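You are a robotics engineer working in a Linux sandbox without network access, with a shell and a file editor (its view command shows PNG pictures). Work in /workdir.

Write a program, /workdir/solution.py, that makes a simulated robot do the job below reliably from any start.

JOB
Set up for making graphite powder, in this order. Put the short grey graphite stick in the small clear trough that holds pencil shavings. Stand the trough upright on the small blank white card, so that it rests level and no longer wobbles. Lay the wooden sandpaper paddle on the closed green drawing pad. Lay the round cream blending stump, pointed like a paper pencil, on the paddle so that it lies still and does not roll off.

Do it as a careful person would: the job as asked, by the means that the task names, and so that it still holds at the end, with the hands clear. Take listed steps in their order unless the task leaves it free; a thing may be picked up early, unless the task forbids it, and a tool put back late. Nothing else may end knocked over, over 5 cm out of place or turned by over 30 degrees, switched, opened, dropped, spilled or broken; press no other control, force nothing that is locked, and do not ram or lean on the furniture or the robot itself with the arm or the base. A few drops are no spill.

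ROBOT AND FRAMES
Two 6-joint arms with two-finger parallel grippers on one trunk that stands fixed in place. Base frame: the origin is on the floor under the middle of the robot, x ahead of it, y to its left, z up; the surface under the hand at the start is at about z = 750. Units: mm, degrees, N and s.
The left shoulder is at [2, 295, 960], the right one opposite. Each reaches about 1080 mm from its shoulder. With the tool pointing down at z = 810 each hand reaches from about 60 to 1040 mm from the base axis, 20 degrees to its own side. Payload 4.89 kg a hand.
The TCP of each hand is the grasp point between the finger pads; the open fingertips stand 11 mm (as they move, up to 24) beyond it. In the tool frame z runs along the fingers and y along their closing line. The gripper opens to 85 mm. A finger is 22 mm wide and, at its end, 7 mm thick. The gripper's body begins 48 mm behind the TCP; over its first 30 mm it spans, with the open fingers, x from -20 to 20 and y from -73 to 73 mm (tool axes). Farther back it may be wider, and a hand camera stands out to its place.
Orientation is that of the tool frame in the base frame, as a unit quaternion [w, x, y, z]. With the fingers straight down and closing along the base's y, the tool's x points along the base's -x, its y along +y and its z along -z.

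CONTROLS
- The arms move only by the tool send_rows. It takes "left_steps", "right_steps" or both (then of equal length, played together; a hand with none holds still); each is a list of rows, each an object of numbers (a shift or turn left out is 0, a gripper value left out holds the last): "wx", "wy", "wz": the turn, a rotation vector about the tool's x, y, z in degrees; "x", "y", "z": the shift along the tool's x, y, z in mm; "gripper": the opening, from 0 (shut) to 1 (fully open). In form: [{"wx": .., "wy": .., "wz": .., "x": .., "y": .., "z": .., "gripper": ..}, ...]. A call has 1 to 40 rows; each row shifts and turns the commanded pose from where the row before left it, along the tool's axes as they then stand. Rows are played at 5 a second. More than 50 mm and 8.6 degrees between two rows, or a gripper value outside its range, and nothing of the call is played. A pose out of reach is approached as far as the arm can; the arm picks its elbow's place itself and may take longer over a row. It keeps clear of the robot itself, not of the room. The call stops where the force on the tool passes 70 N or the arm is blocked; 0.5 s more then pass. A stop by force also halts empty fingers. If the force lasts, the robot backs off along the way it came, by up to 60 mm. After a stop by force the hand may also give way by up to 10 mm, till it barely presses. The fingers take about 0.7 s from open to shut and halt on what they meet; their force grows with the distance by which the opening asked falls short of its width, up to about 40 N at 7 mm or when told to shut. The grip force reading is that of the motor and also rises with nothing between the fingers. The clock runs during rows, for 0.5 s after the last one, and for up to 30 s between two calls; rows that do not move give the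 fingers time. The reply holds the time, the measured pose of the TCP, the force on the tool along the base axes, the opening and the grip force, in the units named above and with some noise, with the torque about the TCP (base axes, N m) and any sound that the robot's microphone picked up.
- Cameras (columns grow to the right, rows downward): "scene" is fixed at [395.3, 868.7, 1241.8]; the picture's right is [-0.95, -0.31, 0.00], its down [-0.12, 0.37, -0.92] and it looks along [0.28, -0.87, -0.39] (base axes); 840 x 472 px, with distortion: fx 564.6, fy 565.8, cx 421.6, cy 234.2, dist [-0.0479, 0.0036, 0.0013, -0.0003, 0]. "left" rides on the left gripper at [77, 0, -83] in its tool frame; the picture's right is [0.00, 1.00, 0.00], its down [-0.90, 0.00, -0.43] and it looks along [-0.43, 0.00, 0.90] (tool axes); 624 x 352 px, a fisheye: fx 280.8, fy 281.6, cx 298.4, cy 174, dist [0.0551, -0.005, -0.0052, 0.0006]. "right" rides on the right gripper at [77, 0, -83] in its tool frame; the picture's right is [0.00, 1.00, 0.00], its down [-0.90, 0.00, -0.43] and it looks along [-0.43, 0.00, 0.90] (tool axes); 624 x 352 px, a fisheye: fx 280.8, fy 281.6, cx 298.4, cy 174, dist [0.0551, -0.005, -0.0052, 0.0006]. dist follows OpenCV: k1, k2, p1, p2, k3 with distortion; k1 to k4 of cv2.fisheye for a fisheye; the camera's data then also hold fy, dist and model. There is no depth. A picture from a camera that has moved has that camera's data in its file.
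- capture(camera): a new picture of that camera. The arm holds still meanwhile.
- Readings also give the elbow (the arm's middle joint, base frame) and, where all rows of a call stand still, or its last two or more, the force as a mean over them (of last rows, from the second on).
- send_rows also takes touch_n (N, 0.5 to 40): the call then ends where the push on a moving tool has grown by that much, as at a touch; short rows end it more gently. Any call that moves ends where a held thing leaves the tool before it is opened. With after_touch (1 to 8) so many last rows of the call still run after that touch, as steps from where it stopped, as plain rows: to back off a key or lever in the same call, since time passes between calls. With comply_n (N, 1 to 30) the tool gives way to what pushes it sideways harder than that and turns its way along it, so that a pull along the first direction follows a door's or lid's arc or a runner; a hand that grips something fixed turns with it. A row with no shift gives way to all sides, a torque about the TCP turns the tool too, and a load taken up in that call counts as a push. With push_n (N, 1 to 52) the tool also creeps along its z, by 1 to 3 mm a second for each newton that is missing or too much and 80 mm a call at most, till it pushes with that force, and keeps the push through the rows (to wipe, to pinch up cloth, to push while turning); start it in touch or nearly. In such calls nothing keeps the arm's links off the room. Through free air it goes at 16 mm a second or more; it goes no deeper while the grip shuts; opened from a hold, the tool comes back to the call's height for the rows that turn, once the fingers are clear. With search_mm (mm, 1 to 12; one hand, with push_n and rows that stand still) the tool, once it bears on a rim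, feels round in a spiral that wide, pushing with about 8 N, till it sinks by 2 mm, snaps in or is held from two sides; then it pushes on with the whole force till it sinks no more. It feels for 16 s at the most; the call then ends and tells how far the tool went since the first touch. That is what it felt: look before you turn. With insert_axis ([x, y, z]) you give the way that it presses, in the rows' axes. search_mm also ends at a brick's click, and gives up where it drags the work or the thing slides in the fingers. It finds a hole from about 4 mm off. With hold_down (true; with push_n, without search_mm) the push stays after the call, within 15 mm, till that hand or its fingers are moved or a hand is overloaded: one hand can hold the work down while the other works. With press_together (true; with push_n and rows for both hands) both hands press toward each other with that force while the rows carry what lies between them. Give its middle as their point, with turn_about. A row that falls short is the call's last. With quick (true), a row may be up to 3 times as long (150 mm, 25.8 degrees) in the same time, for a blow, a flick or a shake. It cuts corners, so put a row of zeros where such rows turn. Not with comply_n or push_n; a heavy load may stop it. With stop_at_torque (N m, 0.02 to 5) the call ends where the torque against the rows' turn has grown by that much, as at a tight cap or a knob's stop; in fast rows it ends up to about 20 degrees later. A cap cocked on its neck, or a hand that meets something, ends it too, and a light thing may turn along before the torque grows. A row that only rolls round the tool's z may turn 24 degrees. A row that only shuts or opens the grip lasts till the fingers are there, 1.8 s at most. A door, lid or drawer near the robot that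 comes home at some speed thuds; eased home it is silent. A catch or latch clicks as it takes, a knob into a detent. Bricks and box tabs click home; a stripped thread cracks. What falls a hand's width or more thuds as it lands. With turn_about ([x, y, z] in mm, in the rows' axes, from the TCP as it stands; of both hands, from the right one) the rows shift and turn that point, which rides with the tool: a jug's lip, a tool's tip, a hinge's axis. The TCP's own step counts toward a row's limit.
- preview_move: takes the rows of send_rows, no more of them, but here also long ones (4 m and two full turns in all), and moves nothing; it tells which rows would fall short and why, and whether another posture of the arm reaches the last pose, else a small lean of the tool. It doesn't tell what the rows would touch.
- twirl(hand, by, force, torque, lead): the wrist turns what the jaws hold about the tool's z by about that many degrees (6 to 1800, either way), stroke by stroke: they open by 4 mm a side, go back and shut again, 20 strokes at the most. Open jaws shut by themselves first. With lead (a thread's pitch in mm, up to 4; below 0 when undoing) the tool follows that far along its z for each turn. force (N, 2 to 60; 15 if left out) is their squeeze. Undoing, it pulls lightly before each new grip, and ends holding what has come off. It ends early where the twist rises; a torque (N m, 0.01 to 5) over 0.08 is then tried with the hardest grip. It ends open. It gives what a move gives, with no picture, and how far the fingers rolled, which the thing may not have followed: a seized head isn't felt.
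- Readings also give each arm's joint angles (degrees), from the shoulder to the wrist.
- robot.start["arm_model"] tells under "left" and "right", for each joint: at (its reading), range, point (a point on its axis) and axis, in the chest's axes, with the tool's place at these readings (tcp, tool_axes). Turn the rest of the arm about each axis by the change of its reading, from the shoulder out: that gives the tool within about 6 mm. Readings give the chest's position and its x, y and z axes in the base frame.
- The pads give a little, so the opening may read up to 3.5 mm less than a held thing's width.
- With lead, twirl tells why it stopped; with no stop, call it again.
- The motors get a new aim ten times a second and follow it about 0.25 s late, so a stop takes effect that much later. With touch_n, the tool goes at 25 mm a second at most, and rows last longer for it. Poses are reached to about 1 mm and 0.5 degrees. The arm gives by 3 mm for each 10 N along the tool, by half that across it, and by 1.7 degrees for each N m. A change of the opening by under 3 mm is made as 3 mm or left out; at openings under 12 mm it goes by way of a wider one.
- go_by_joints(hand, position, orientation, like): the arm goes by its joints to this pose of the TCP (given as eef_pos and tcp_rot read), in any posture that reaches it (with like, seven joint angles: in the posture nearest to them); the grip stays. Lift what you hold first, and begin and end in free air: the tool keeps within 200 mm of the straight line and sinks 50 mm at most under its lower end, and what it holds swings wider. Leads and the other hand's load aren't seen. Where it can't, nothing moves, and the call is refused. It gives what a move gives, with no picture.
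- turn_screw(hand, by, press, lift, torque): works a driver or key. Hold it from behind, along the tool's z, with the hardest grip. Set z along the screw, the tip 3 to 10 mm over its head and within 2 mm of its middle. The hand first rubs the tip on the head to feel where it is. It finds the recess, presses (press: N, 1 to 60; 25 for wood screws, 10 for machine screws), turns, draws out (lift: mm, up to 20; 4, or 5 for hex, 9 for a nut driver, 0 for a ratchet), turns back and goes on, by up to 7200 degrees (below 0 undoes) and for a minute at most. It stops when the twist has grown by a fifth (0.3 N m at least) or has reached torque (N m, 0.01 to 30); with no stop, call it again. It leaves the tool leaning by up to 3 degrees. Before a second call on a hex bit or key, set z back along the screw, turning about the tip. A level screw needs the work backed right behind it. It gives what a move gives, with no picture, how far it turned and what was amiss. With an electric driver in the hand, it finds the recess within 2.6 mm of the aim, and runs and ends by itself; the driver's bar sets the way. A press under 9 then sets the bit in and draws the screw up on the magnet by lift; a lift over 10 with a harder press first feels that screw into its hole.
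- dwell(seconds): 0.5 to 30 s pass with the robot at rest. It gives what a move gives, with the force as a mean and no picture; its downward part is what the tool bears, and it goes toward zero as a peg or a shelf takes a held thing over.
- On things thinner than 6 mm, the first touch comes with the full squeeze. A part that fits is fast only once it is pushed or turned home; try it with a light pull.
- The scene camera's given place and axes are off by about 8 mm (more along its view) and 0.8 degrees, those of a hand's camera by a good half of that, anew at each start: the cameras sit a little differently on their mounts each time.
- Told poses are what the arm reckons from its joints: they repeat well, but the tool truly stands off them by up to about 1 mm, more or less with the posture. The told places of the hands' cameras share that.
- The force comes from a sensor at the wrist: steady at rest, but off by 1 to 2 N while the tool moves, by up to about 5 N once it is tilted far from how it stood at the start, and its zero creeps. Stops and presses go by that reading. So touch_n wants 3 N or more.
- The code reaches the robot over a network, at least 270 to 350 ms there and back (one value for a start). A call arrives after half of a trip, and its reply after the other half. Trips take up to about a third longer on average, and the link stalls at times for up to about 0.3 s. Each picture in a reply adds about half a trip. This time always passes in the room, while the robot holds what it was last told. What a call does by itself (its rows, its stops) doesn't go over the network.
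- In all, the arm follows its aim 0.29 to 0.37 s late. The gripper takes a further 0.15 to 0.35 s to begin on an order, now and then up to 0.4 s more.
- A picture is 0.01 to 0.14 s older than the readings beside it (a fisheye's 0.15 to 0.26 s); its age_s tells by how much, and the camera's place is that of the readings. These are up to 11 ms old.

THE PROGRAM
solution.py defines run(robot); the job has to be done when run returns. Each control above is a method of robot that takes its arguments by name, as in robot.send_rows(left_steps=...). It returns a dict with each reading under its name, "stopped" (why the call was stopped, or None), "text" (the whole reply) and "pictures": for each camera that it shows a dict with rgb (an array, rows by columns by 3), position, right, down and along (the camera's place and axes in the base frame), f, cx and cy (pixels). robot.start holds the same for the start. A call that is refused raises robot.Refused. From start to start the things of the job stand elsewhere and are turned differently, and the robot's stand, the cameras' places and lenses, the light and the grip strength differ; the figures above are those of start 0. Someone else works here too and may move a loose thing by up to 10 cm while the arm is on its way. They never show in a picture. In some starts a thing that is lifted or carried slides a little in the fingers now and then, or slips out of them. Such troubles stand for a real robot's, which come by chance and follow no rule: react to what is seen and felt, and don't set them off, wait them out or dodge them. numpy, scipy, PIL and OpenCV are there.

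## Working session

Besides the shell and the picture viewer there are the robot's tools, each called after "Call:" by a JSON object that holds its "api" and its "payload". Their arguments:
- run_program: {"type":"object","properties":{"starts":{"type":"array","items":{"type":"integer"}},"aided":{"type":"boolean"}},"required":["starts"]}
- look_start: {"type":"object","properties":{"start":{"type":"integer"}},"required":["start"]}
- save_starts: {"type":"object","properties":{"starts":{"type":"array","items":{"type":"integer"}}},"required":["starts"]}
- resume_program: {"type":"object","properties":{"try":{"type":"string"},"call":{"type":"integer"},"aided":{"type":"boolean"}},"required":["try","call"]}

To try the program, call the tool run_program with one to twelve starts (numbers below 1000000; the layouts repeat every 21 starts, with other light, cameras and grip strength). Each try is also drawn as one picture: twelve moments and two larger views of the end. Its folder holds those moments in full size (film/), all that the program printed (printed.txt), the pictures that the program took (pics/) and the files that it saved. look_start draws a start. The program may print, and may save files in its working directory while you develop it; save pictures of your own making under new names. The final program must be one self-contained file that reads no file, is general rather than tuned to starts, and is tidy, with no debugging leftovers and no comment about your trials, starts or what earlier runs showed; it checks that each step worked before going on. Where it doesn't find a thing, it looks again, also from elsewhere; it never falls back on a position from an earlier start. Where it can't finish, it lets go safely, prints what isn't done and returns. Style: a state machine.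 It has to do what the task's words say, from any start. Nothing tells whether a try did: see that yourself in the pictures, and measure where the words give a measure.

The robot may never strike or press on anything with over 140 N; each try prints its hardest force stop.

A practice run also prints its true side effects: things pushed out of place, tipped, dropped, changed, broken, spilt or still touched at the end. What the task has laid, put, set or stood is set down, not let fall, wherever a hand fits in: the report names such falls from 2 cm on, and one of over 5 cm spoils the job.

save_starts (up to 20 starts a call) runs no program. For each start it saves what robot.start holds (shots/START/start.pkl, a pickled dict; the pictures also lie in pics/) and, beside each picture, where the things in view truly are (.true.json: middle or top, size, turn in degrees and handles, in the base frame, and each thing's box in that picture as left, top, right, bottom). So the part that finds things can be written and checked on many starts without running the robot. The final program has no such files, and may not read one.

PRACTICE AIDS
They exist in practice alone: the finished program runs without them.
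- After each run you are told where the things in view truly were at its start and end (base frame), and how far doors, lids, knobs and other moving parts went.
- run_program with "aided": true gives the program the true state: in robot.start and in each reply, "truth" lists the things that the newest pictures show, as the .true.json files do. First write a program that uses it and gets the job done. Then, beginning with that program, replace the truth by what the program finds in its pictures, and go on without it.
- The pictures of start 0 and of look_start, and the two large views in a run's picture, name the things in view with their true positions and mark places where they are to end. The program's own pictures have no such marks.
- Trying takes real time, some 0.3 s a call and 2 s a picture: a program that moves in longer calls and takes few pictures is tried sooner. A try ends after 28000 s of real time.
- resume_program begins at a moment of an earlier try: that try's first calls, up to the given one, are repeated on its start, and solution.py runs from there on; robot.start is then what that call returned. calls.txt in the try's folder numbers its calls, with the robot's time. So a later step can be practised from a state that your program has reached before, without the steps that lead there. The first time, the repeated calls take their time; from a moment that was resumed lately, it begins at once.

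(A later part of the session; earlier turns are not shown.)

```bash
cd /workdir && ls && cat build.sh && wc -l src/*.py dev/*.py && cat src/10_head.py src/20_camera.py
```

```text
build.sh
dev
pics
runs
shots
solution.py
src
start0
view
#!/bin/bash
cd /workdir; cat src/*.py > solution.py; [ "$1" = final ] || cat $([ -n "$1" ] && echo dev/$1.py) dev/debug.py >> solution.py; python -m py_compile solution.py && rm -rf __pycache__
   77 src/10_head.py
  169 src/20_camera.py
  150 src/30_things.py
  165 src/40_finding.py
   99 src/50_clutter.py
  113 src/55_scene.py
  111 src/60_arms.py
  192 src/70_planning.py
  330 src/80_job.py
   54 dev/base.py
   20 dev/cal.py
   24 dev/cam.py
   12 dev/close.py
   14 dev/close2.py
   26 dev/colours.py
   68 dev/debug.py
   58 dev/gt.py
   47 dev/lib.py
   14 dev/list.py
   10 dev/mont.py
   34 dev/shapes.py
   11 dev/t_aim.py
   14 dev/t_clutter.py
   34 dev/t_marks.py
   15 dev/t_plan.py
   15 dev/t_survey.py
   11 dev/top.py
 1887 total
"""Sets up the desk for making graphite powder.

Stick into the trough, trough onto the card, paddle onto the pad, stump onto the paddle.
Everything is found in the pictures of the hand cameras. Units: mm, degrees, N.
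"""
import copy
import itertools
from collections import Counter
from contextlib import suppress
from dataclasses import dataclass, replace
from functools import cached_property

import cv2
import numpy as np
from scipy import ndimage
from scipy.optimize import least_squares
from scipy.spatial import cKDTree
from scipy.spatial.transform import Rotation

DESK = 750.0
FULL_OPENING = 85.0
HANDS = ("left", "right")


class Stuck(Exception):
    """The job can't be taken further."""


# ---------------------------------------------------------------- geometry
# A pose is (x, y, z, yaw, pitch, roll). With all angles 0 the fingers point down and close along
# the base's y; pitch swings them forward about their closing line, roll swings them sideways.

TOOL_DOWN = np.diag([-1.0, 1.0, -1.0])


def tool_axes(pose):
    """The tool's axes, as columns, for one pose or an array of poses."""
    angles = np.asarray(pose, float)[..., 3:] * (1, -1, 1)
    return Rotation.from_euler("ZYX", angles, degrees=True).as_matrix() @ TOOL_DOWN


def heading(yaw):
    """The level unit vector at this yaw."""
    a = np.radians(yaw)
    return np.stack([np.cos(a), np.sin(a)], -1)


def wrap(angle, period=360.0):
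    return (angle + period / 2) % period - period / 2


def at_height(xy, z):
    xy = np.asarray(xy, float)
    return np.concatenate([xy, np.broadcast_to(z, xy.shape[:-1])[..., None]], -1)


def fingertip_reach(opening):
    """How far the fingertips stand beyond the TCP; they swing forward as they close."""
    swing = 37.0 - (FULL_OPENING - opening) / 2
    return np.sqrt(57.5 ** 2 - swing ** 2) - 33.0


def gripper_boxes(opening):
    """The hand as boxes (x0, x1, y0, y1, z0, z1) in the tool frame, from the fingertips back."""
    y, tip = opening / 2, fingertip_reach(opening)
    knuckle = 64 + 0.14 * opening
    finger = [(-11, 11, y, y + 7.5, tip - 38, tip),
              (-9, 9, y, y + 14, tip - 42, tip - 6),
              (-14, 14, y, y + 32, tip - 58, tip - 42),
              (-20, 20, min(y, 7), y + 16, -85, tip - 58),
              (-7, 7, y + 16, (y + 32 + knuckle) / 2, tip - 76, tip - 58),
              (-7, 7, y + 16, knuckle, -100, tip - 76)]
    mirrored = [(x0, x1, -y1, -y0, z0, z1) for x0, x1, y0, y1, z0, z1 in finger]
    body = [(-20, 20, -40, 40, -100, -48),
            (-56, 38, -38, 38, -200, -83),
            (38, 101, -16, 16, -128, -82)]
    return finger + mirrored + body


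# ---------------------------------------------------------------- cameras

class View:
    """One picture of a hand camera. `mount` is that camera's correction, shared by its pictures."""

    def __init__(self, hand, picture, pose, opening, mount):
        self.hand, self.mount = hand, mount
        self.rgb = np.asarray(picture["rgb"], np.float32)
        self.told_place = np.asarray(picture["position"], float)
        self.told_axes = np.array([picture["right"], picture["down"], picture["along"]], float).T
        self.focal = np.array([picture["f"], picture["fy"]])
        self.centre = np.array([picture["cx"], picture["cy"]])
        self.dist = np.asarray(picture["dist"], float)[:4]
        self.tcp, self.tool = np.asarray(pose[:3], float), tool_axes(pose)
        self.opening = opening
        self.usable = self.edges = None
        self.mask_hand(1.5 if mount.any() else 6.0)

    @cached_property
    def cues(self):
        return picture_cues(self.rgb)

    @cached_property
    def ground(self):
        return bare_ground(self)

    def frame(self, mount=None):
        """The camera's place and axes, corrected by a shift and a turn in its own frame."""
        mount = self.mount if mount is None else mount
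        turn = Rotation.from_rotvec(mount[3:], degrees=True).as_matrix()
        return self.told_place + self.told_axes @ mount[:3], self.told_axes @ turn

    def project(self, points):
        place, axes = self.frame()
        local = ((points - place) @ axes).astype(np.float32)
        radius = np.hypot(local[..., 0], local[..., 1]) + 1e-6
        theta = np.minimum(np.arctan2(radius, local[..., 2]), 1.6)
        scale = theta * np.polyval([*self.dist[::-1], 1.0], theta * theta) / radius
        return (local[..., :2] * scale[..., None] * self.focal + self.centre).astype(np.float32)

    def mask_hand(self, margin):
        """Marks the pixels that show neither the hand itself nor the dark rim of the lens."""
        rows, cols = self.rgb.shape[:2]
        v, u = np.mgrid[:rows, :cols]
        inside = np.hypot(u - self.centre[0], v - self.centre[1]) < 1.12 * self.focal[0]
        usable = inside.astype(np.uint8)
        for x0, x1, y0, y1, z0, z1 in gripper_boxes(self.opening)[:-2]:
            spans = [np.linspace(a - margin, b + margin, 3) for a, b in ((x0, x1), (y0, y1), (z0, z1))]
            self.blank(usable, self.tcp + np.array(list(itertools.product(*spans))) @ self.tool.T)
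        usable[[0, -1], :] = usable[:, [0, -1]] = 0
        self.usable = usable

    def blank(self, mask, corners):
        cv2.fillConvexPoly(mask, cv2.convexHull(np.round(self.project(corners)).astype(np.int32)), 0)

    def without(self, solids):
        """The same picture, with what these convex solids hide marked as unusable."""
        other = copy.copy(self)
        other.usable = self.usable.copy()
        for corners in solids:
            self.blank(other.usable, corners)
        return other

    def sample(self, points, image=None):
        """The picture's values at a 2-D array of points, and where they can be trusted."""
        pixels = self.project(points)
        image = self.rgb if image is None else image
        return (cv2.remap(image, pixels, None, cv2.INTER_LINEAR),
                cv2.remap(self.usable, pixels, None, cv2.INTER_NEAREST) > 0)

    def pixel_size(self, points):
        """About how many mm of a level surface one pixel covers at these points."""
        offset = points - self.frame()[0]
        distance = np.linalg.norm(offset, axis=-1)
        return distance / self.focal[0] * np.sqrt(distance / np.maximum(-offset[..., 2], 1.0))


class Grid:
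    """A level raster over the desk: rows run along x, columns along y."""

    def __init__(self, x0, x1, y0, y1, step):
        self.origin, self.step = np.array([x0, y0], float), step
        self.xy = np.stack(np.meshgrid(np.arange(x0, x1, step), np.arange(y0, y1, step), indexing="ij"), -1)
        self.shape = self.xy.shape[:2]

    def place(self, cell):
        return self.origin + np.asarray(cell) * self.step

    def cell(self, xy):
        return (np.asarray(xy) - self.origin) / self.step


WORK_AREA = (180, 1200, -780, 780)
PAPER_TOP = DESK + 1.0


def paper_edges(view):
    """Where white paper ends against the dark desk: rays in the camera's frame, normals, mm a pixel."""
    grid = Grid(*WORK_AREA, 2.0)
    grey = view.rgb.mean(-1)
    rgb, seen = view.sample(at_height(grid.xy, PAPER_TOP))
    white = seen & (rgb.min(-1) > 150) & (np.ptp(rgb, axis=-1) < 0.13 * rgb.max(-1))
    white = ndimage.binary_opening(ndimage.binary_closing(white, iterations=3), iterations=9)
    white = ndimage.binary_propagation(white, mask=seen & (rgb.min(-1) > 150))
    smooth = ndimage.gaussian_filter(rgb.mean(-1), 1.5)
    rim = np.argwhere(white & ~ndimage.binary_erosion(white))[::2]
    if len(rim) == 0:
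        return np.zeros((0, 3)), np.zeros((0, 2)), np.zeros(0)
    normal = -np.stack([g[tuple(rim.T)] for g in np.gradient(smooth)], -1)
    normal /= np.linalg.norm(normal, axis=1, keepdims=True) + 1e-9
    xy = grid.place(rim)
    steps = np.linspace(-10, 10, 41)
    profile, seen = view.sample(at_height(xy[:, None] + normal[:, None] * steps[:, None], PAPER_TOP), grey)
    paper, desk = profile[:, :8], profile[:, -8:]
    contrast = paper.mean(1) - desk.mean(1)
    share = (profile - desk.mean(1, keepdims=True)) / np.maximum(contrast, 1)[:, None]
    points = at_height(xy + normal * (steps[0] + 0.5 * (share.sum(1) - 0.5))[:, None], PAPER_TOP)
    size = 1 / np.linalg.norm(view.project(points + at_height(normal, 0)) - view.project(points), axis=1).clip(0.01)
    inner, _ = view.sample(at_height(xy[:, None] - normal[:, None] * np.arange(8, 40, 4)[:, None], PAPER_TOP), grey)
    good = (seen.all(1) & (contrast > 90) & (paper.std(1) < 5) & (desk.std(1) < 5) & (size < 2.5)
            & (inner.min(1) > 0.85 * paper.mean(1)))
    place, axes = view.frame()
    return ((points - place) @ axes)[good], normal[good], size[good]


def calibrate(views, mounts):
    """Corrects the cameras' mounts so that all pictures agree on where the papers' edges lie."""
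    for view in views:
        view.edges = view.edges or paper_edges(view)
    owner = np.concatenate([np.full(len(view.edges[0]), i) for i, view in enumerate(views)])
    sight, normal, size = (np.concatenate(part) for part in zip(*(view.edges for view in views)))

    def on_desk(x):
        """The edge points for given mounts and for a given glow of white into dark in each picture."""
        trial = dict(zip(HANDS, x[:12].reshape(2, 6)))
        place, axes = map(np.array, zip(*(view.frame(trial[view.hand]) for view in views)))
        ray = np.einsum("nij,nj->ni", axes[owner], sight)
        hit = place[owner, :2] + ray[:, :2] / ray[:, 2:] * (PAPER_TOP - place[owner, 2:])
        return hit - normal * ((0.4 + x[12:][owner]) * size)[:, None]

    x = np.concatenate([mounts[hand] for hand in HANDS] + [np.zeros(len(views))])
    spread = np.concatenate([np.tile([4, 4, 7, 0.4, 0.4, 0.4], 2), np.full(len(views), 0.15)])
    for gate in (25.0, 10.0, 4.0):
        keys = np.c_[on_desk(x), normal * gate * 4]
        first, second = [], []
        for i in np.unique(owner):
            own, later = np.flatnonzero(owner == i), np.flatnonzero(owner > i)
            distance, nearest = cKDTree(keys[own]).query(keys[later])
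            first.append(own[nearest[distance < gate]])
            second.append(later[distance < gate])
        if sum(map(len, first)) < 100:
            return False
        first, second = np.concatenate(first), np.concatenate(second)
        weight = 1 / (0.1 * gate * np.hypot(size[first], size[second]))

        def misfit(x):
            hit = on_desk(x)
            error = ((hit[first] - hit[second]) * normal[first]).sum(1) * weight
            return np.concatenate([np.sign(error) * np.sqrt(np.log1p(error ** 2)) * 0.25, x / spread])

        fit = least_squares(misfit, x, x_scale=spread, max_nfev=20)
        x = fit.x
    for hand, mount in zip(HANDS, x[:12].reshape(2, 6)):
        mounts[hand][:] = mount
    for view in views:
        view.mask_hand(2.0)
    return True
```

```bash
cd /workdir && cat src/30_things.py src/40_finding.py
```

```text
# ---------------------------------------------------------------- the things of the job
# Each thing has its own frame: u along its long axis, v across it, heights from its underside.
# A spot is (x, y, yaw) of that frame.

@dataclass(frozen=True)
class Mark:
    """One trait of a thing's looks: a cue that is expected (or, with `absent`, not) at some points."""
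    cue: str
    points: np.ndarray
    height: float
    weight: float
    normal: float = 0.0
    absent: bool = False


def lattice(u0, u1, v0, v1, spacing):
    """Points that cover a rectangle, its rim included."""
    us, vs = (np.linspace(a, b, int(np.ceil((b - a) / spacing)) + 1) for a, b in ((u0, u1), (v0, v1)))
    return np.stack(np.meshgrid(us, vs, indexing="ij"), -1).reshape(-1, 2)


def area(cue, u0, u1, v0, v1, height, weight, absent=False):
    spacing = max(np.sqrt((u1 - u0) * (v1 - v0) / 24), (u1 - u0) / 12, (v1 - v0) / 12)
    return [Mark(cue, lattice(u0, u1, v0, v1, spacing), height, weight, absent=absent)]


def sides(u0, u1, half_width, height, weight, absent=False):
    """Two edges along u."""
    return [Mark("edge", lattice(u0, u1, v, v, (u1 - u0) / 14), height, weight, 90.0, absent)
            for v in (-half_width, half_width)]


def flanks(cue, u0, u1, v, height, weight):
    """Two strips beside the thing that don't show its own cue."""
    return area(cue, u0, u1, -v - 2, -v + 2, height, weight, True) + area(cue, u0, u1, v - 2, v + 2, height, weight, True)


def end(u, half_width, height, weight):
    """An edge across u."""
    return [Mark("edge", lattice(u, u, -half_width, half_width, max(half_width / 6, 1.5)), height, weight)]


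def turned(places, turns):
    return np.array([(u, v, turn) for u, v in places for turn in turns], float)


def inside(box, points):
    """How far points of a thing's frame lie inside a box (u0, u1, half width, ...)."""
    u, v = points[..., 0], points[..., 1]
    return np.minimum(np.minimum(u - box[0], box[1] - u), box[2] - np.abs(v))


@dataclass(frozen=True, eq=False)
class Thing:
    name: str
    solids: tuple               # boxes (u0, u1, half width, height)
    period: float               # the turn after which it looks the same
    key_cue: str                # the cue that its middle shows
    marks: list
    bed: tuple = ()             # the box on whose top other things can lie
    grips: tuple = ()           # places to take it: (u, width, height of the fingertips, cost)
    max_pitch: float = 0.0
    max_roll: float = 0.0
    rests: np.ndarray = None    # spots for it in its target's frame, the best first
    bearing: np.ndarray = None  # its points that have to lie over the target's bed

    @property
    def length(self):
        return max(box[1] for box in self.solids) - min(box[0] for box in self.solids)

    @property
    def height(self):
        return max(box[3] for box in self.solids)

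    def footprint(self, spacing):
        return np.concatenate([lattice(u0, u1, -v, v, spacing) for u0, u1, v, _ in self.solids])

    def corners(self, spot, floor):
        """For each of its boxes, slightly enlarged, the corners in the base frame."""
        return [np.concatenate([at_height(to_desk(spot, lattice(u0 - 2, u1 + 2, -v - 2, v + 2, 30)), floor + z)
                                for z in (0, height)]) for u0, u1, v, height in self.solids]


STICK = Thing(
    "graphite stick", ((-23.5, 23.5, 3.5, 7.0),), 180.0, "grey",
    area("grey", -20, 20, -1, 1, 7, 1.5) + sides(-20, 20, 3.6, 6.5, 1.0)
    + end(-23.5, 1.5, 7, 0.5) + end(23.5, 1.5, 7, 0.5) + flanks("grey", -20, 20, 11, 3, 0.3)
    + sides(-38, -29, 3.6, 6.5, 0.25, True) + sides(29, 38, 3.6, 6.5, 0.25, True),
    grips=((0, 7, 1.3, 0), (-8, 7, 1.3, 4), (8, 7, 1.3, 4)), max_pitch=16, max_roll=8,
    rests=turned([(0, 0)], (0, 180)), bearing=lattice(-18, 18, 0, 0, 36))
TROUGH = Thing(
    "shavings trough", ((-34.0, 34.0, 29.0, 38.0), (-54.0, -34.0, 11.0, 19.0)), 360.0, "speckle",
    area("speckle", -25, 0, -22, 22, 4, 1.0) + area("speckle", 0, 26, -22, 22, 4, 1.0)
    + area("tan", -25, 26, -22, 22, 4, 1.0) + flanks("speckle", -20, 20, 41, 4, 0.4)
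    + area("speckle", 42, 48, -20, 20, 4, 0.4, True)
    + sides(-28, 28, 28.3, 38, 0.5) + end(33.3, 24, 38, 0.2) + end(-33.3, 24, 38, 0.2)
    + sides(-26, 28, 27, 4, 0.3) + end(32, 22, 4, 0.4) + end(-30.5, 22, 4, 0.3)
    + area("grey", -50, -37, -7, 7, 19, 0.8) + sides(-51, -37, 11, 19, 0.4) + end(-54, 8, 19, 0.4),
    bed=(-32.0, 32.0, 27.0, 4.0), grips=((0, 58, 15, 0), (-10, 58, 15, 3), (10, 58, 15, 4), (0, 58, 22, 4)),
    max_pitch=16, rests=np.array([(*5 * heading(turn), turn) for turn in range(0, 360, 15)]),
    bearing=lattice(-34, 34, -29, 29, 70))
CARD = Thing(
    "white card", ((-74.0, 74.0, 52.5, 2.0),), 180.0, "pale",
    area("pale", -66, 66, -45, 45, 2, 2.0) + area("speckle", -60, 60, -40, 40, 2, 1.0, True)
    + sides(-68, 68, 52.7, 2, 1.0) + end(-74.2, 47, 2, 1.0) + end(74.2, 47, 2, 1.0)
    + flanks("pale", -68, 68, 60, 2, 0.4)
    + area("pale", -84, -80, -47, 47, 2, 0.4, True) + area("pale", 80, 84, -47, 47, 2, 0.4, True),
    bed=(-74.0, 74.0, 52.5, 2.0))
PAD = Thing(
    "drawing pad", ((-105.0, 105.0, 74.0, 10.0),), 360.0, "pale",
    area("pale", -95, 35, -65, 65, 10, 2.0) + area("speckle", 49, 58, -48, 48, 10, 1.5)
    + area("pale", 96, 100, -60, 60, 10, 0.5, True) + flanks("pale", -98, 85, 84, 10, 0.4)
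    + sides(-98, 85, 74.2, 10, 1.0) + end(-105.2, 68, 10, 1.0) + end(91, 68, 10, 1.0),
    bed=(-105.0, 105.0, 74.0, 10.0))
PADDLE = Thing(
    "sandpaper paddle", ((-6.0, 90.0, 16.0, 9.0), (-20.0, -6.0, 15.0, 5.0), (-90.0, -20.0, 11.0, 5.0)),
    360.0, "bright",
    area("sand", 0, 84, -11, 11, 9, 2.0) + area("bright", -84, -12, -7, 7, 5, 1.0)
    + sides(-2, 86, 16.1, 8, 1.0) + sides(-84, -24, 11.1, 5, 0.7) + end(90, 12, 8, 0.5) + end(-90, 6, 5, 0.5)
    + area("sand", 97, 107, -10, 10, 8, 0.5, True) + flanks("sand", -84, -26, 17, 5, 0.4),
    bed=(-5.0, 90.0, 14.0, 9.0), max_pitch=32, max_roll=6,
    grips=((15, 32, 1.3, 0), (32, 32, 1.3, 3), (50, 32, 1.3, 8), (-36, 22, 1.3, 14)),
    rests=turned(itertools.product((-6, -21, 9, -36, 24), (0, -15, 15, -30, 30)), range(0, 360, 10)),
    bearing=lattice(-70, 70, -10, 10, 140))
STUMP = Thing(
    "blending stump", ((-67.5, 67.5, 5.5, 11.0),), 180.0, "pale",
    area("pale", -54, 54, -2, 2, 9, 2.0) + sides(-54, 0, 5.8, 5.5, 0.6) + sides(0, 54, 5.8, 5.5, 0.6)
    + flanks("pale", -50, 50, 13, 4, 0.35) + end(-67, 1.5, 5.5, 0.15) + end(67, 1.5, 5.5, 0.15)
    + sides(-80, -62, 5.8, 5.5, 0.25, True) + sides(62, 80, 5.8, 5.5, 0.25, True)
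    + area("pale", -78, -70, -1, 1, 5.5, 0.2, True) + area("pale", 70, 78, -1, 1, 5.5, 0.2, True),
    grips=((0, 11, 1.3, 0), (-20, 11, 1.3, 3), (20, 11, 1.3, 3), (-38, 11, 1.3, 9), (38, 11, 1.3, 9)),
    max_pitch=32, max_roll=8, rests=turned([(32, 0)], (0, 180)), bearing=lattice(-6, 6, 0, 0, 12))

STACKING = THINGS = (CARD, PAD, TROUGH, PADDLE, STUMP, STICK)   # a thing can lie on those before it
STEPS = ((STICK, TROUGH), (TROUGH, CARD), (PADDLE, PAD), (STUMP, PADDLE))


def to_desk(spots, points):
    """Points of a thing's frame in the base frame, for one spot or an array of spots."""
    spots = np.asarray(spots)[..., None, :]
    u, v = np.asarray(points, spots.dtype).T
    cos, sin = np.cos(np.radians(spots[..., 2])), np.sin(np.radians(spots[..., 2]))
    return np.stack([spots[..., 0] + cos * u - sin * v, spots[..., 1] + sin * u + cos * v], -1)


def to_thing(spot, xy):
    """Points of the base frame in the frame of a thing at this spot."""
    return (np.asarray(xy) - spot[:2]) @ np.stack([heading(spot[2]), heading(spot[2] + 90)], -1)


# ---------------------------------------------------------------- finding things in pictures

UNSEEN = 0.5    # what a hidden part of a mark counts for


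def ramp(values, zero, one):
    return np.clip((values - zero) / (one - zero), 0, 1)


def picture_cues(rgb):
    """How well each pixel fits each kind of surface, from 0 to 1."""
    r, g, b = cv2.split(cv2.GaussianBlur(rgb, (0, 0), 0.7))
    most, least = np.maximum(np.maximum(r, g), b) + 4, np.minimum(np.minimum(r, g), b)
    warmth = (r - b) / most
    shade = np.log(rgb.mean(-1) + 20)
    dx, dy = (cv2.Sobel(shade, cv2.CV_32F, *order, scale=1 / 8) for order in ((1, 0), (0, 1)))
    xx, xy, yy = (cv2.GaussianBlur(product, (0, 0), 2) for product in (dx * dx, dx * dy, dy * dy))
    grain = np.sqrt(np.maximum((xx + yy) / 2 - np.hypot((xx - yy) / 2, xy), 0))
    return {"pale": ramp(least, 115, 155) * ramp(warmth, 0.19, 0.11),
            "bright": ramp(r, 120, 165) * ramp(warmth, -0.12, -0.04),
            "sand": ramp(r, 115, 160) * ramp((g - b) / most, 0.08, 0.18),
            "grey": ramp(warmth, 0.17, 0.06) * ramp(warmth, -0.42, -0.28) * ramp(most, 35, 58),
            "tan": ramp(cv2.GaussianBlur(warmth, (0, 0), 2), 0.03, 0.14) * ramp(most, 30, 55),
            "speckle": ramp(grain, 0.022, 0.042)}


class Evidence:
    """What some views show of level planes over a patch of the desk, fused by their sharpness."""

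    def __init__(self, views, grid):
        self.views, self.grid = views, grid
        self.planes, self.layers = {}, {}

    def plane(self, z):
        """For each view: where the plane's cells are in its picture, and how much each counts."""
        if z not in self.planes:
            points, entries = at_height(self.grid.xy, z).astype(np.float32), []
            for view in self.views:
                pixels, size = view.project(points), view.pixel_size(points)
                seen = cv2.remap(view.usable, pixels, None, cv2.INTER_NEAREST) * (size < 3.5).astype(np.uint8)
                entries.append((view, pixels, (cv2.erode(seen, None, iterations=2) / size ** 4).astype(np.float32)))
            self.planes[z] = entries
        return self.planes[z]

    def edges(self, rgb):
        """Edge strength, 1 on a crisp edge, times the cosine and sine of twice its normal's angle."""
        shade = cv2.GaussianBlur(np.sqrt(rgb + 10), (0, 0), 0.7)
        dx, dy = (cv2.Sobel(shade, cv2.CV_32F, *order, scale=1 / 8) for order in ((0, 1), (1, 0)))
        xx, xy, yy = ((a * b) @ np.ones(3, np.float32) for a, b in ((dx, dx), (dx, dy), (dy, dy)))
        strongest = cv2.dilate(xx + yy, np.ones((3, 3), np.uint8)) + (0.15 * self.grid.step) ** 2
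        return np.dstack([xx - yy, 2 * xy]) / strongest[..., None]

    def layer(self, cue, z, blur):
        """The cue where it is seen, with the share that is seen as the last channel."""
        key = (cue, z, blur)
        if key in self.layers:
            return self.layers[key]
        if blur:
            layer = cv2.GaussianBlur(self.layer(cue, z, 0), (0, 0), blur / self.grid.step)
            if cue == "edge":
                layer[..., :2] *= np.hypot(1, 0.8 * blur / self.grid.step)
        else:
            total, weights = 0.0, 1e-9
            for view, pixels, weight in self.plane(z):
                if cue == "edge":
                    values = self.edges(cv2.remap(view.rgb, pixels, None, cv2.INTER_LINEAR))
                else:
                    values = cv2.remap(view.cues[cue], pixels, None, cv2.INTER_LINEAR)[..., None]
                total, weights = total + values * weight[..., None], weights + weight[..., None]
            layer = np.dstack([total / weights, weights > 1e-6]).astype(np.float32)
        self.layers[key] = layer
        return layer

    def agreement(self, mark, spots, z, blur):
        """For each spot: which share of a mark's points agrees with it, and which share is seen."""
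        layer = self.layer(mark.cue, z, blur)
        cells = self.grid.cell(to_desk(spots, mark.points))[..., ::-1].astype(np.float32)
        mean = np.concatenate([cv2.remap(layer, cells[i:i + 30000], None, cv2.INTER_LINEAR).mean(1)
                               for i in range(0, len(cells), 30000)])
        value, seen = mean[:, 0], mean[:, -1]
        if mark.cue == "edge":
            value = (mean[:, :2] * heading(2 * (spots[:, 2] + mark.normal))).sum(1)
        value = np.clip(value, 0, seen)
        return seen - value if mark.absent else value, seen

    def match(self, marks, spots, floor, blur, level=None):
        """For each spot, from 0 to 1: a score to rank by, how well the seen marks are met, how much is seen.

        With `level`, all marks are looked for at that one height, which is quicker.
        """
        spots = np.asarray(spots, np.float32).reshape(-1, 3)
        value, seen = np.moveaxis([self.agreement(mark, spots, floor + (level or mark.height), blur)
                                   for mark in marks], 0, -1)
        weight = np.array([mark.weight for mark in marks])
        weight /= weight.sum()
        score = np.exp(np.log(0.1 + 0.9 * (value + UNSEEN * (1 - seen))) @ weight)
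        share = seen @ weight + 1e-6
        quality = np.exp(seen * np.log(0.1 + 0.9 * value / (seen + 1e-6)) @ weight / share)
        return score, quality, share


@dataclass
class Sighting:
    spot: np.ndarray
    score: float
    quality: float
    seen: float


def fit(thing, views, spot, floor, slack=5.0):
    """Moves a guess to where the thing's marks fit best, in ever finer steps."""
    reach = thing.length / 2 + 30 + slack
    sharpest = min(view.pixel_size(at_height(spot[:2], floor)) for view in views)
    step = float(np.clip(max(sharpest, thing.length / 200), 0.6, 1.5))
    evidence = Evidence(views, Grid(spot[0] - reach, spot[0] + reach, spot[1] - reach, spot[1] + reach, step))
    offsets = np.array(list(itertools.product((0, -1, 1, -2, 2), repeat=3)), float)
    offsets[:, 2] *= np.degrees(2.5 / thing.length)
    for stride, blur in ((slack / 2, 2.5), (1.5, 1.5), (1.5, 1.5), (0.7, 1.0), (0.7, 1.0), (0.3, 1.0)):
        trials = np.c_[to_desk(spot, offsets[:, :2] * stride), spot[2] + offsets[:, 2] * stride]
        score, quality, seen = evidence.match(thing.marks, trials, floor, blur)
        best = np.argmax(score - 0.001 * np.abs(offsets).sum(1) * stride)
        spot = trials[best]
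    return Sighting(spot, score[best], quality[best], seen[best])


def guesses(thing, evidence, floor, allowed, count):
    """The most likely spots of a thing among the cells that `allowed` lets through."""
    grid, level = evidence.grid, 6.0
    width = min(2 * thing.solids[0][2], 40)
    spacing = 3.0 if width < 20 else 4.5 if thing.length < 200 else 6.0
    every = max(1, round(spacing / grid.step))
    key = evidence.layer(thing.key_cue, floor + level, width / 5)[::every, ::every]
    xy = grid.xy[::every, ::every]
    xy = xy[(key[..., 0] > 0.4 * key[..., 1]) | (key[..., 1] < 0.5)]
    xy = xy[allowed(xy)]
    if len(xy) == 0:
        return []
    turn = min(np.degrees(3.2 * spacing / thing.length), 10)
    yaws = np.linspace(0, thing.period, int(thing.period / turn), endpoint=False)
    spots = np.c_[np.repeat(xy, len(yaws), 0), np.tile(yaws, len(xy))]
    marks = [mark for mark in thing.marks if mark.height < 12]
    for stride, keep in ((5, 6000), (1, None)):
        thinned = [replace(mark, points=mark.points[stride // 2::stride]) for mark in marks]
        score = evidence.match(thinned, spots, floor, 0.6 * spacing, level)[0]
        order = np.argsort(-score)[:keep]
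        spots = spots[order]
    chosen = []
    while len(spots) and len(chosen) < count:
        chosen.append(spots[0])
        spots = spots[(np.linalg.norm(spots[:, :2] - spots[0, :2], axis=1) > 0.3 * thing.length)
                      | (np.abs(wrap(spots[:, 2] - spots[0, 2], thing.period)) > 30)]
    return chosen


def slide(thing, view, spot, floor):
    """How far a held thing lies along its axis from where it is taken to be; 0 if the picture doesn't tell."""
    reach = thing.length + 20
    evidence = Evidence([view], Grid(spot[0] - reach, spot[0] + reach, spot[1] - reach, spot[1] + reach, 0.7))
    shifts = np.arange(-0.4 * thing.length, 0.4 * thing.length, 0.5)
    trials = np.c_[to_desk(spot, np.c_[shifts, 0 * shifts]), np.full(len(shifts), spot[2])]
    score = evidence.match(thing.marks, trials, floor, 1.0)[0]
    best = np.argmax(score - 0.0005 * np.abs(shifts))
    return shifts[best] if score[best] > score[np.abs(shifts).argmin()] + 0.04 else 0.0
```

```bash
cd /workdir && cat src/50_clutter.py src/55_scene.py src/60_arms.py
```

```text
# ---------------------------------------------------------------- what stands on the desk

def disc(radius):
    return cv2.getStructuringElement(cv2.MORPH_ELLIPSE, (2 * int(round(radius)) + 1,) * 2)


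def bare_ground(view):
    """The pixels that show the bare desk, and those that show the desk or a sheet of paper."""
    shade = cv2.GaussianBlur(np.sqrt(view.rgb + 10), (0, 0), 1.2)
    slope = np.sqrt(sum(cv2.Sobel(shade, cv2.CV_32F, *order, scale=1 / 8) ** 2
                        for order in ((1, 0), (0, 1))).sum(-1))
    r, g, b = cv2.split(shade ** 2 - 10)
    smooth = (slope < 0.14) & (b < 1.15 * r + 6) & (g < 175) & (view.usable > 0)
    labels, count = ndimage.label(cv2.morphologyEx(smooth.astype(np.uint8), cv2.MORPH_OPEN, disc(2)))
    index, size = np.arange(count + 1), np.bincount(labels.ravel())
    dark = ndimage.sum_labels(r < 105, labels, index) > 0.4 * size
    sure = ((index > 0) & (size > 1500) & dark)[labels].astype(np.float32)

    near_sure = cv2.GaussianBlur(sure, (0, 0), 12) + 1e-6
    desk_shade = cv2.GaussianBlur(shade * sure[..., None], (0, 0), 12) / near_sure[..., None]
    alike = (np.linalg.norm(shade - desk_shade, axis=-1) < 1.5) & (slope < 0.3) & (near_sure > 0.01)
    alike = cv2.morphologyEx(alike.astype(np.uint8), cv2.MORPH_OPEN, disc(1))
    desk = cv2.dilate(alike | sure.astype(np.uint8), disc(1)) & view.usable

    white = ((view.cues["pale"] > 0.5) & (b < 1.25 * r)).astype(np.uint8)
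    paper = cv2.dilate(cv2.morphologyEx(white & view.usable, cv2.MORPH_OPEN, disc(15)), disc(9)) & white
    seam = cv2.dilate(desk, disc(5)) & cv2.dilate(paper, disc(4))
    return desk, (desk | paper | seam) & view.usable


class Clutter:
    """The heights of what stands on the desk: space is free where a picture sees the ground through it."""

    LEVELS = (2, 7, 13, 20, 28, 38, 50, 65, 85, 110, 140, 190)

    def __init__(self, views):
        self.grid = Grid(*WORK_AREA, 2.0)
        self.desk = self.desk_top(views)
        self.heights = self.LEVELS[-1] * cv2.erode(self.desk, disc(4)).astype(np.float32)
        self.carve(views)

    def desk_top(self, views):
        """The cells behind the desk's front edge and between its sides."""
        points = at_height(self.grid.xy, DESK)
        votes = sum(view.sample(points, view.ground[0])[0] * (view.pixel_size(points) < 2.5) for view in views)
        labels, _ = ndimage.label(ndimage.binary_opening(votes >= 2, iterations=5))
        cells = np.argwhere(labels == np.bincount(labels.ravel(), minlength=2)[1:].argmax() + 1)
        if len(cells) == 0:
            raise Stuck("the desk is not to be seen")
        corners = cv2.boxPoints(cv2.minAreaRect(cells[:, ::-1].astype(np.float32)))
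        desk = cv2.fillConvexPoly(np.zeros(self.grid.shape, np.uint8), np.round(corners).astype(np.int32), 1)
        return np.maximum.accumulate(desk, axis=0)

    def carve(self, views):
        """Lowers each column to the first level at which one of the views sees through it."""
        cells = np.argwhere(self.heights > 0)
        for below, level in zip((0,) + self.LEVELS[1:], self.LEVELS):
            for view in views:
                points = at_height(self.grid.place(cells), DESK + level)
                limit = np.array(view.usable.shape[::-1]) - 1
                column, row = np.round(view.project(points)).astype(int).clip(0, limit).T
                free = (view.ground[1][row, column] > 0) & (view.pixel_size(points) < 3.0)
                at = tuple(cells[free].T)
                self.heights[at] = np.minimum(self.heights[at], below)
                cells = cells[~free]

    def draw(self, heights, spot, box, height, margin=0.0):
        """Sets the cells under one box of a thing to a height."""
        u0, u1, v = box[0] - margin, box[1] + margin, box[2] + margin
        corners = self.grid.cell(to_desk(spot, [(u0, -v), (u1, -v), (u1, v), (u0, v)]))
        cv2.fillConvexPoly(heights, np.round(corners[:, ::-1] * 16).astype(np.int32), float(height), shift=4)

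    def erase(self, thing, spot):
        """Takes a thing of the job out of the clutter, as its place is followed apart."""
        for box in thing.solids:
            self.draw(self.heights, spot, box, 0, margin=7 + 0.1 * box[3])


class Relief:
    """The heights over the desk, widened by safety margins."""

    MARGINS = (3, 8, 16)

    def __init__(self, grid, heights):
        self.grid = grid
        tall = cv2.dilate(np.where(heights >= 50, heights + 10, 0).astype(np.float32), disc(2))
        self.widened = {margin: cv2.dilate(np.maximum(heights, tall), disc((margin - 1) / grid.step))
                        for margin in self.MARGINS}

    def at(self, xy, margin):
        cells = np.round(self.grid.cell(xy)).astype(int).clip(0, np.array(self.grid.shape) - 1)
        return self.widened[margin][cells[..., 0], cells[..., 1]]

    def gap(self, poses, points, margin):
        """The least height of points of the tool frame over the relief, for each pose."""
        placed = poses[:, None, :3] + points @ tool_axes(poses).transpose(0, 2, 1)
        return (placed[..., 2] - DESK - self.at(placed[..., :2], margin)).min(1)


# ---------------------------------------------------------------- where everything is

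class Scene:
    """The places of the job's things as last seen, and the clutter round them."""

    FOUND = 0.6

    def __init__(self, views):
        self.clutter = Clutter(views)
        self.spots, self.floors = {}, {}
        self.refuted = {thing: [] for thing in THINGS}

    def on_desk(self, xy):
        grid = self.clutter.grid
        cells = np.round(grid.cell(xy)).astype(int).clip(0, np.array(grid.shape) - 1)
        return self.clutter.desk[cells[..., 0], cells[..., 1]] > 0

    def riders(self, thing):
        """What lies on a thing, directly or not."""
        return [other for other in STACKING[STACKING.index(thing) + 1:]
                if thing.bed and thing in self.spots and other in self.spots
                and inside(thing.bed, to_thing(self.spots[thing], self.spots[other][:2])) > 0]

    def note(self, thing, spot):
        """Gives a thing a new place; what lies on it goes along."""
        riders, old = self.riders(thing), self.spots.get(thing)
        self.spots[thing] = np.array(spot, float)
        self.floors[thing] = self.floor_under(thing, spot)
        for other in riders:
            x, y = to_desk(self.spots[thing], [to_thing(old, self.spots[other][:2])])[0]
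            self.spots[other] = np.array([x, y, self.spots[other][2] + spot[2] - old[2]])
            self.floors[other] = self.floor_under(other, self.spots[other])

    def forget(self, thing):
        """A close look has shown that a thing is not where it was taken to be."""
        self.refuted[thing].append(self.spots.pop(thing)[:2])

    def floor_under(self, thing, spot):
        """The height of what a thing at this spot lies on."""
        floor = DESK
        for other in STACKING[:STACKING.index(thing)]:
            if other.bed and other in self.spots and inside(other.bed, to_thing(self.spots[other], spot[:2])) > 0:
                floor = max(floor, self.floors[other] + other.bed[3])
        return floor

    def unhidden(self, thing, views):
        """The views with what lies on a thing blanked out."""
        solids = [box for other in self.riders(thing) for box in other.corners(self.spots[other], self.floors[other])]
        return [view.without(solids) for view in views]

    def best_sighting(self, thing, views, candidates):
        """Fits each candidate spot; the first wins a near tie."""
        sightings = [fit(thing, views, spot, self.floor_under(thing, spot)) for spot in candidates]
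        sightings = [s for s in sightings if s.score > self.FOUND and s.seen > 0.45]
        return max(sightings, key=lambda s: s.score + 0.02 * (s is sightings[0]), default=None)

    def find_anywhere(self, things, views, reachable):
        """Looks for things all over the desk. Returns those that are not found."""
        evidence = Evidence(views, Grid(*WORK_AREA, 1.5))
        missing = []
        for thing in sorted(things, key=STACKING.index):
            def allowed(xy):
                good = self.on_desk(xy) & reachable(xy)
                for place in self.refuted[thing]:
                    good &= np.linalg.norm(xy - place, axis=-1) > 20
                return good

            sighting = self.best_sighting(thing, self.unhidden(thing, views),
                                          guesses(thing, evidence, DESK, allowed, 6))
            if sighting is None:
                missing.append(thing)
            else:
                self.note(thing, sighting.spot)
                self.clutter.erase(thing, sighting.spot)
        return missing

    def find_near(self, thing, views, radius=130.0):
        """Looks for a thing round its last place. Returns whether it is found."""
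        known, views = self.spots[thing], self.unhidden(thing, views)
        half = radius + thing.length / 2 + 20
        evidence = Evidence(views, Grid(known[0] - half, known[0] + half, known[1] - half, known[1] + half, 1.5))
        candidates = [known]
        for floor in {self.floors[thing], DESK}:
            candidates += guesses(thing, evidence, floor, lambda xy: self.on_desk(xy)
                                  & (np.linalg.norm(xy - known[:2], axis=-1) < radius), 3)
        sighting = self.best_sighting(thing, views, candidates)
        if sighting is not None:
            sighting.spot[2] = known[2] + wrap(sighting.spot[2] - known[2], thing.period)
            self.note(thing, sighting.spot)
        return sighting is not None

    def lies_on(self, thing, target):
        """Whether a thing lies on its target as the job asks."""
        if thing not in self.spots or target not in self.spots:
            return False
        points = to_desk(self.spots[thing], thing.bearing)
        return bool(inside(target.bed, to_thing(self.spots[target], points)).min() > 0)

    def relief(self, without):
        """The heights of everything but one thing and what lies on it."""
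        heights = self.clutter.heights.copy()
        left_out = [without] + self.riders(without) if without else []
        for thing in STACKING:
            if thing not in left_out and thing in self.spots:
                own, base = np.zeros_like(heights), self.floors[thing] - DESK
                for box in sorted(thing.solids, key=lambda box: box[3]):
                    self.clutter.draw(own, self.spots[thing], box, base + box[3], margin=-1)
                if thing.bed and thing.bed[3] < thing.height:
                    self.clutter.draw(own, self.spots[thing], thing.bed, base + thing.bed[3])
                heights = np.maximum(heights, own)
        return Relief(self.clutter.grid, heights)


# ---------------------------------------------------------------- the arms

class Reach:
    """One arm's workspace, from the lengths in the robot's model of it."""

    MAX_TWIST = 165.0

    def __init__(self, model, chest):
        point, axis, tcp = np.array(model["point"]), np.array(model["axis"]), np.array(model["tcp"])
        self.base = point[0] + chest
        self.length = sum(np.linalg.norm(np.cross(point[b] - point[a], axis[1])) for a, b in ((1, 3), (3, 4)))
        self.offset = (point[6] - point[0]) @ axis[1]
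        self.wrist = abs((point[6] - point[4]) @ axis[5])
        self.tool = abs((tcp - point[5]) @ axis[6])

    def posture(self, poses):
        """The arm's bearing, and by how much it could stretch further."""
        along = tool_axes(poses)[..., 2]
        wrist = poses[..., :3] - self.tool * along - self.base
        radius = np.maximum(np.hypot(wrist[..., 0], wrist[..., 1]), 200)
        bearing = np.degrees(np.arctan2(wrist[..., 1], wrist[..., 0]) - np.arcsin(self.offset / radius))
        outward = np.cross(along, at_height(heading(bearing + 90), 0))
        inner = wrist - self.wrist * outward / np.linalg.norm(outward, axis=-1, keepdims=True)
        return bearing, self.length - np.sqrt(np.abs((inner ** 2).sum(-1) - self.offset ** 2))

    def unwound(self, poses):
        """The same poses, with yaws that tell how far the wrist is twisted."""
        poses = np.array(poses, float)
        bearing, _ = self.posture(poses)
        poses[..., 3] = bearing + wrap(poses[..., 3] - bearing)
        return poses

    def spare(self, poses):
        """The mm of reach that are left; below 0 the arm can't take the pose."""
        bearing, spare = self.posture(poses)
        return np.where(np.abs(poses[..., 3] - bearing) < self.MAX_TWIST, spare - 5, -100)


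class Arms:
    """Moves the hands through poses of the base frame and takes their pictures."""

    def __init__(self, robot):
        self.robot, self.reading = robot, robot.start
        chest = np.array(robot.start["chest position"])
        self.reach = {hand: Reach(robot.start["arm_model"][hand], chest) for hand in HANDS}
        self.pose = {hand: self.measured(hand) for hand in HANDS}
        self.mounts = {hand: np.zeros(6) for hand in HANDS}

    def measured(self, hand):
        turn = Rotation.from_quat(np.roll(self.reading[hand + "_tcp_rot"], -1)).as_matrix()
        angles = Rotation.from_matrix(turn @ TOOL_DOWN).as_euler("ZYX", degrees=True) * (1, -1, 1)
        return self.reach[hand].unwound(np.r_[self.reading[hand + "_eef_pos"], angles])

    def opening(self, hand):
        return self.reading[hand + "_opening"]

    def holds(self, hand, width):
        """Whether the fingers press on something of about this width."""
        return self.reading[hand + "_grasp_force"] > 5 and abs(self.opening(hand) - width) < 2.8

    def can_reach(self, xy):
        return np.min([np.linalg.norm(xy - reach.base[:2], axis=-1) for reach in self.reach.values()], 0) < 1080

    def rows(self, hand, path, step):
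        poses = [self.pose[hand]]
        for goal in np.reshape(path, (-1, 6)):
            change = goal - poses[-1]
            count = int(np.ceil(max(np.linalg.norm(change[:3]) / step, np.linalg.norm(change[3:]) / 6.5)))
            poses.extend(np.linspace(poses[-1], goal, count + 1)[1:])
        axes = tool_axes(poses)
        return [dict(zip(("x", "y", "z", "wx", "wy", "wz"), map(float, np.r_[
            axes[i].T @ (poses[i + 1] - poses[i])[:3],
            Rotation.from_matrix(axes[i].T @ axes[i + 1]).as_rotvec(degrees=True)])))
            for i in range(len(poses) - 1)]

    def move(self, paths, step=35.0, **options):
        """Leads each hand through its poses. Returns whether all of them got there."""
        rows = {hand: self.rows(hand, path, step) for hand, path in paths.items()}
        count = max(map(len, rows.values())) + 1
        for first in range(0, count, 40):
            self.reading = self.robot.send_rows(**options, **{
                hand + "_steps": (own + [{}] * count)[first:min(first + 40, count)] for hand, own in rows.items()})
            if self.reading["stopped"]:
                break
        arrived = not self.reading["stopped"]
        for hand, path in paths.items():
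            goal, measured = np.reshape(path, (-1, 6))[-1], self.measured(hand)
            there = np.abs(goal - measured).max() < 3
            self.pose[hand] = goal.copy() if there and not self.reading["stopped"] else measured
            arrived &= there
        return arrived

    def shift_to(self, hand, z, step=20.0, **options):
        """Moves a hand straight up or down."""
        goal = self.pose[hand].copy()
        goal[2] = z
        return self.move({hand: goal}, step, **options)

    def grip(self, hand, opening):
        self.reading = self.robot.send_rows(**{hand + "_steps": [{"gripper": min(opening / FULL_OPENING, 1.0)}]})

    def wait(self, seconds):
        self.reading = self.robot.dwell(seconds=seconds)

    def view_of(self, hand, picture):
        return View(hand, picture, self.measured(hand), self.opening(hand), self.mounts[hand])

    def look(self, hand):
        return self.view_of(hand, self.robot.capture(camera=hand)["pictures"][hand])
```

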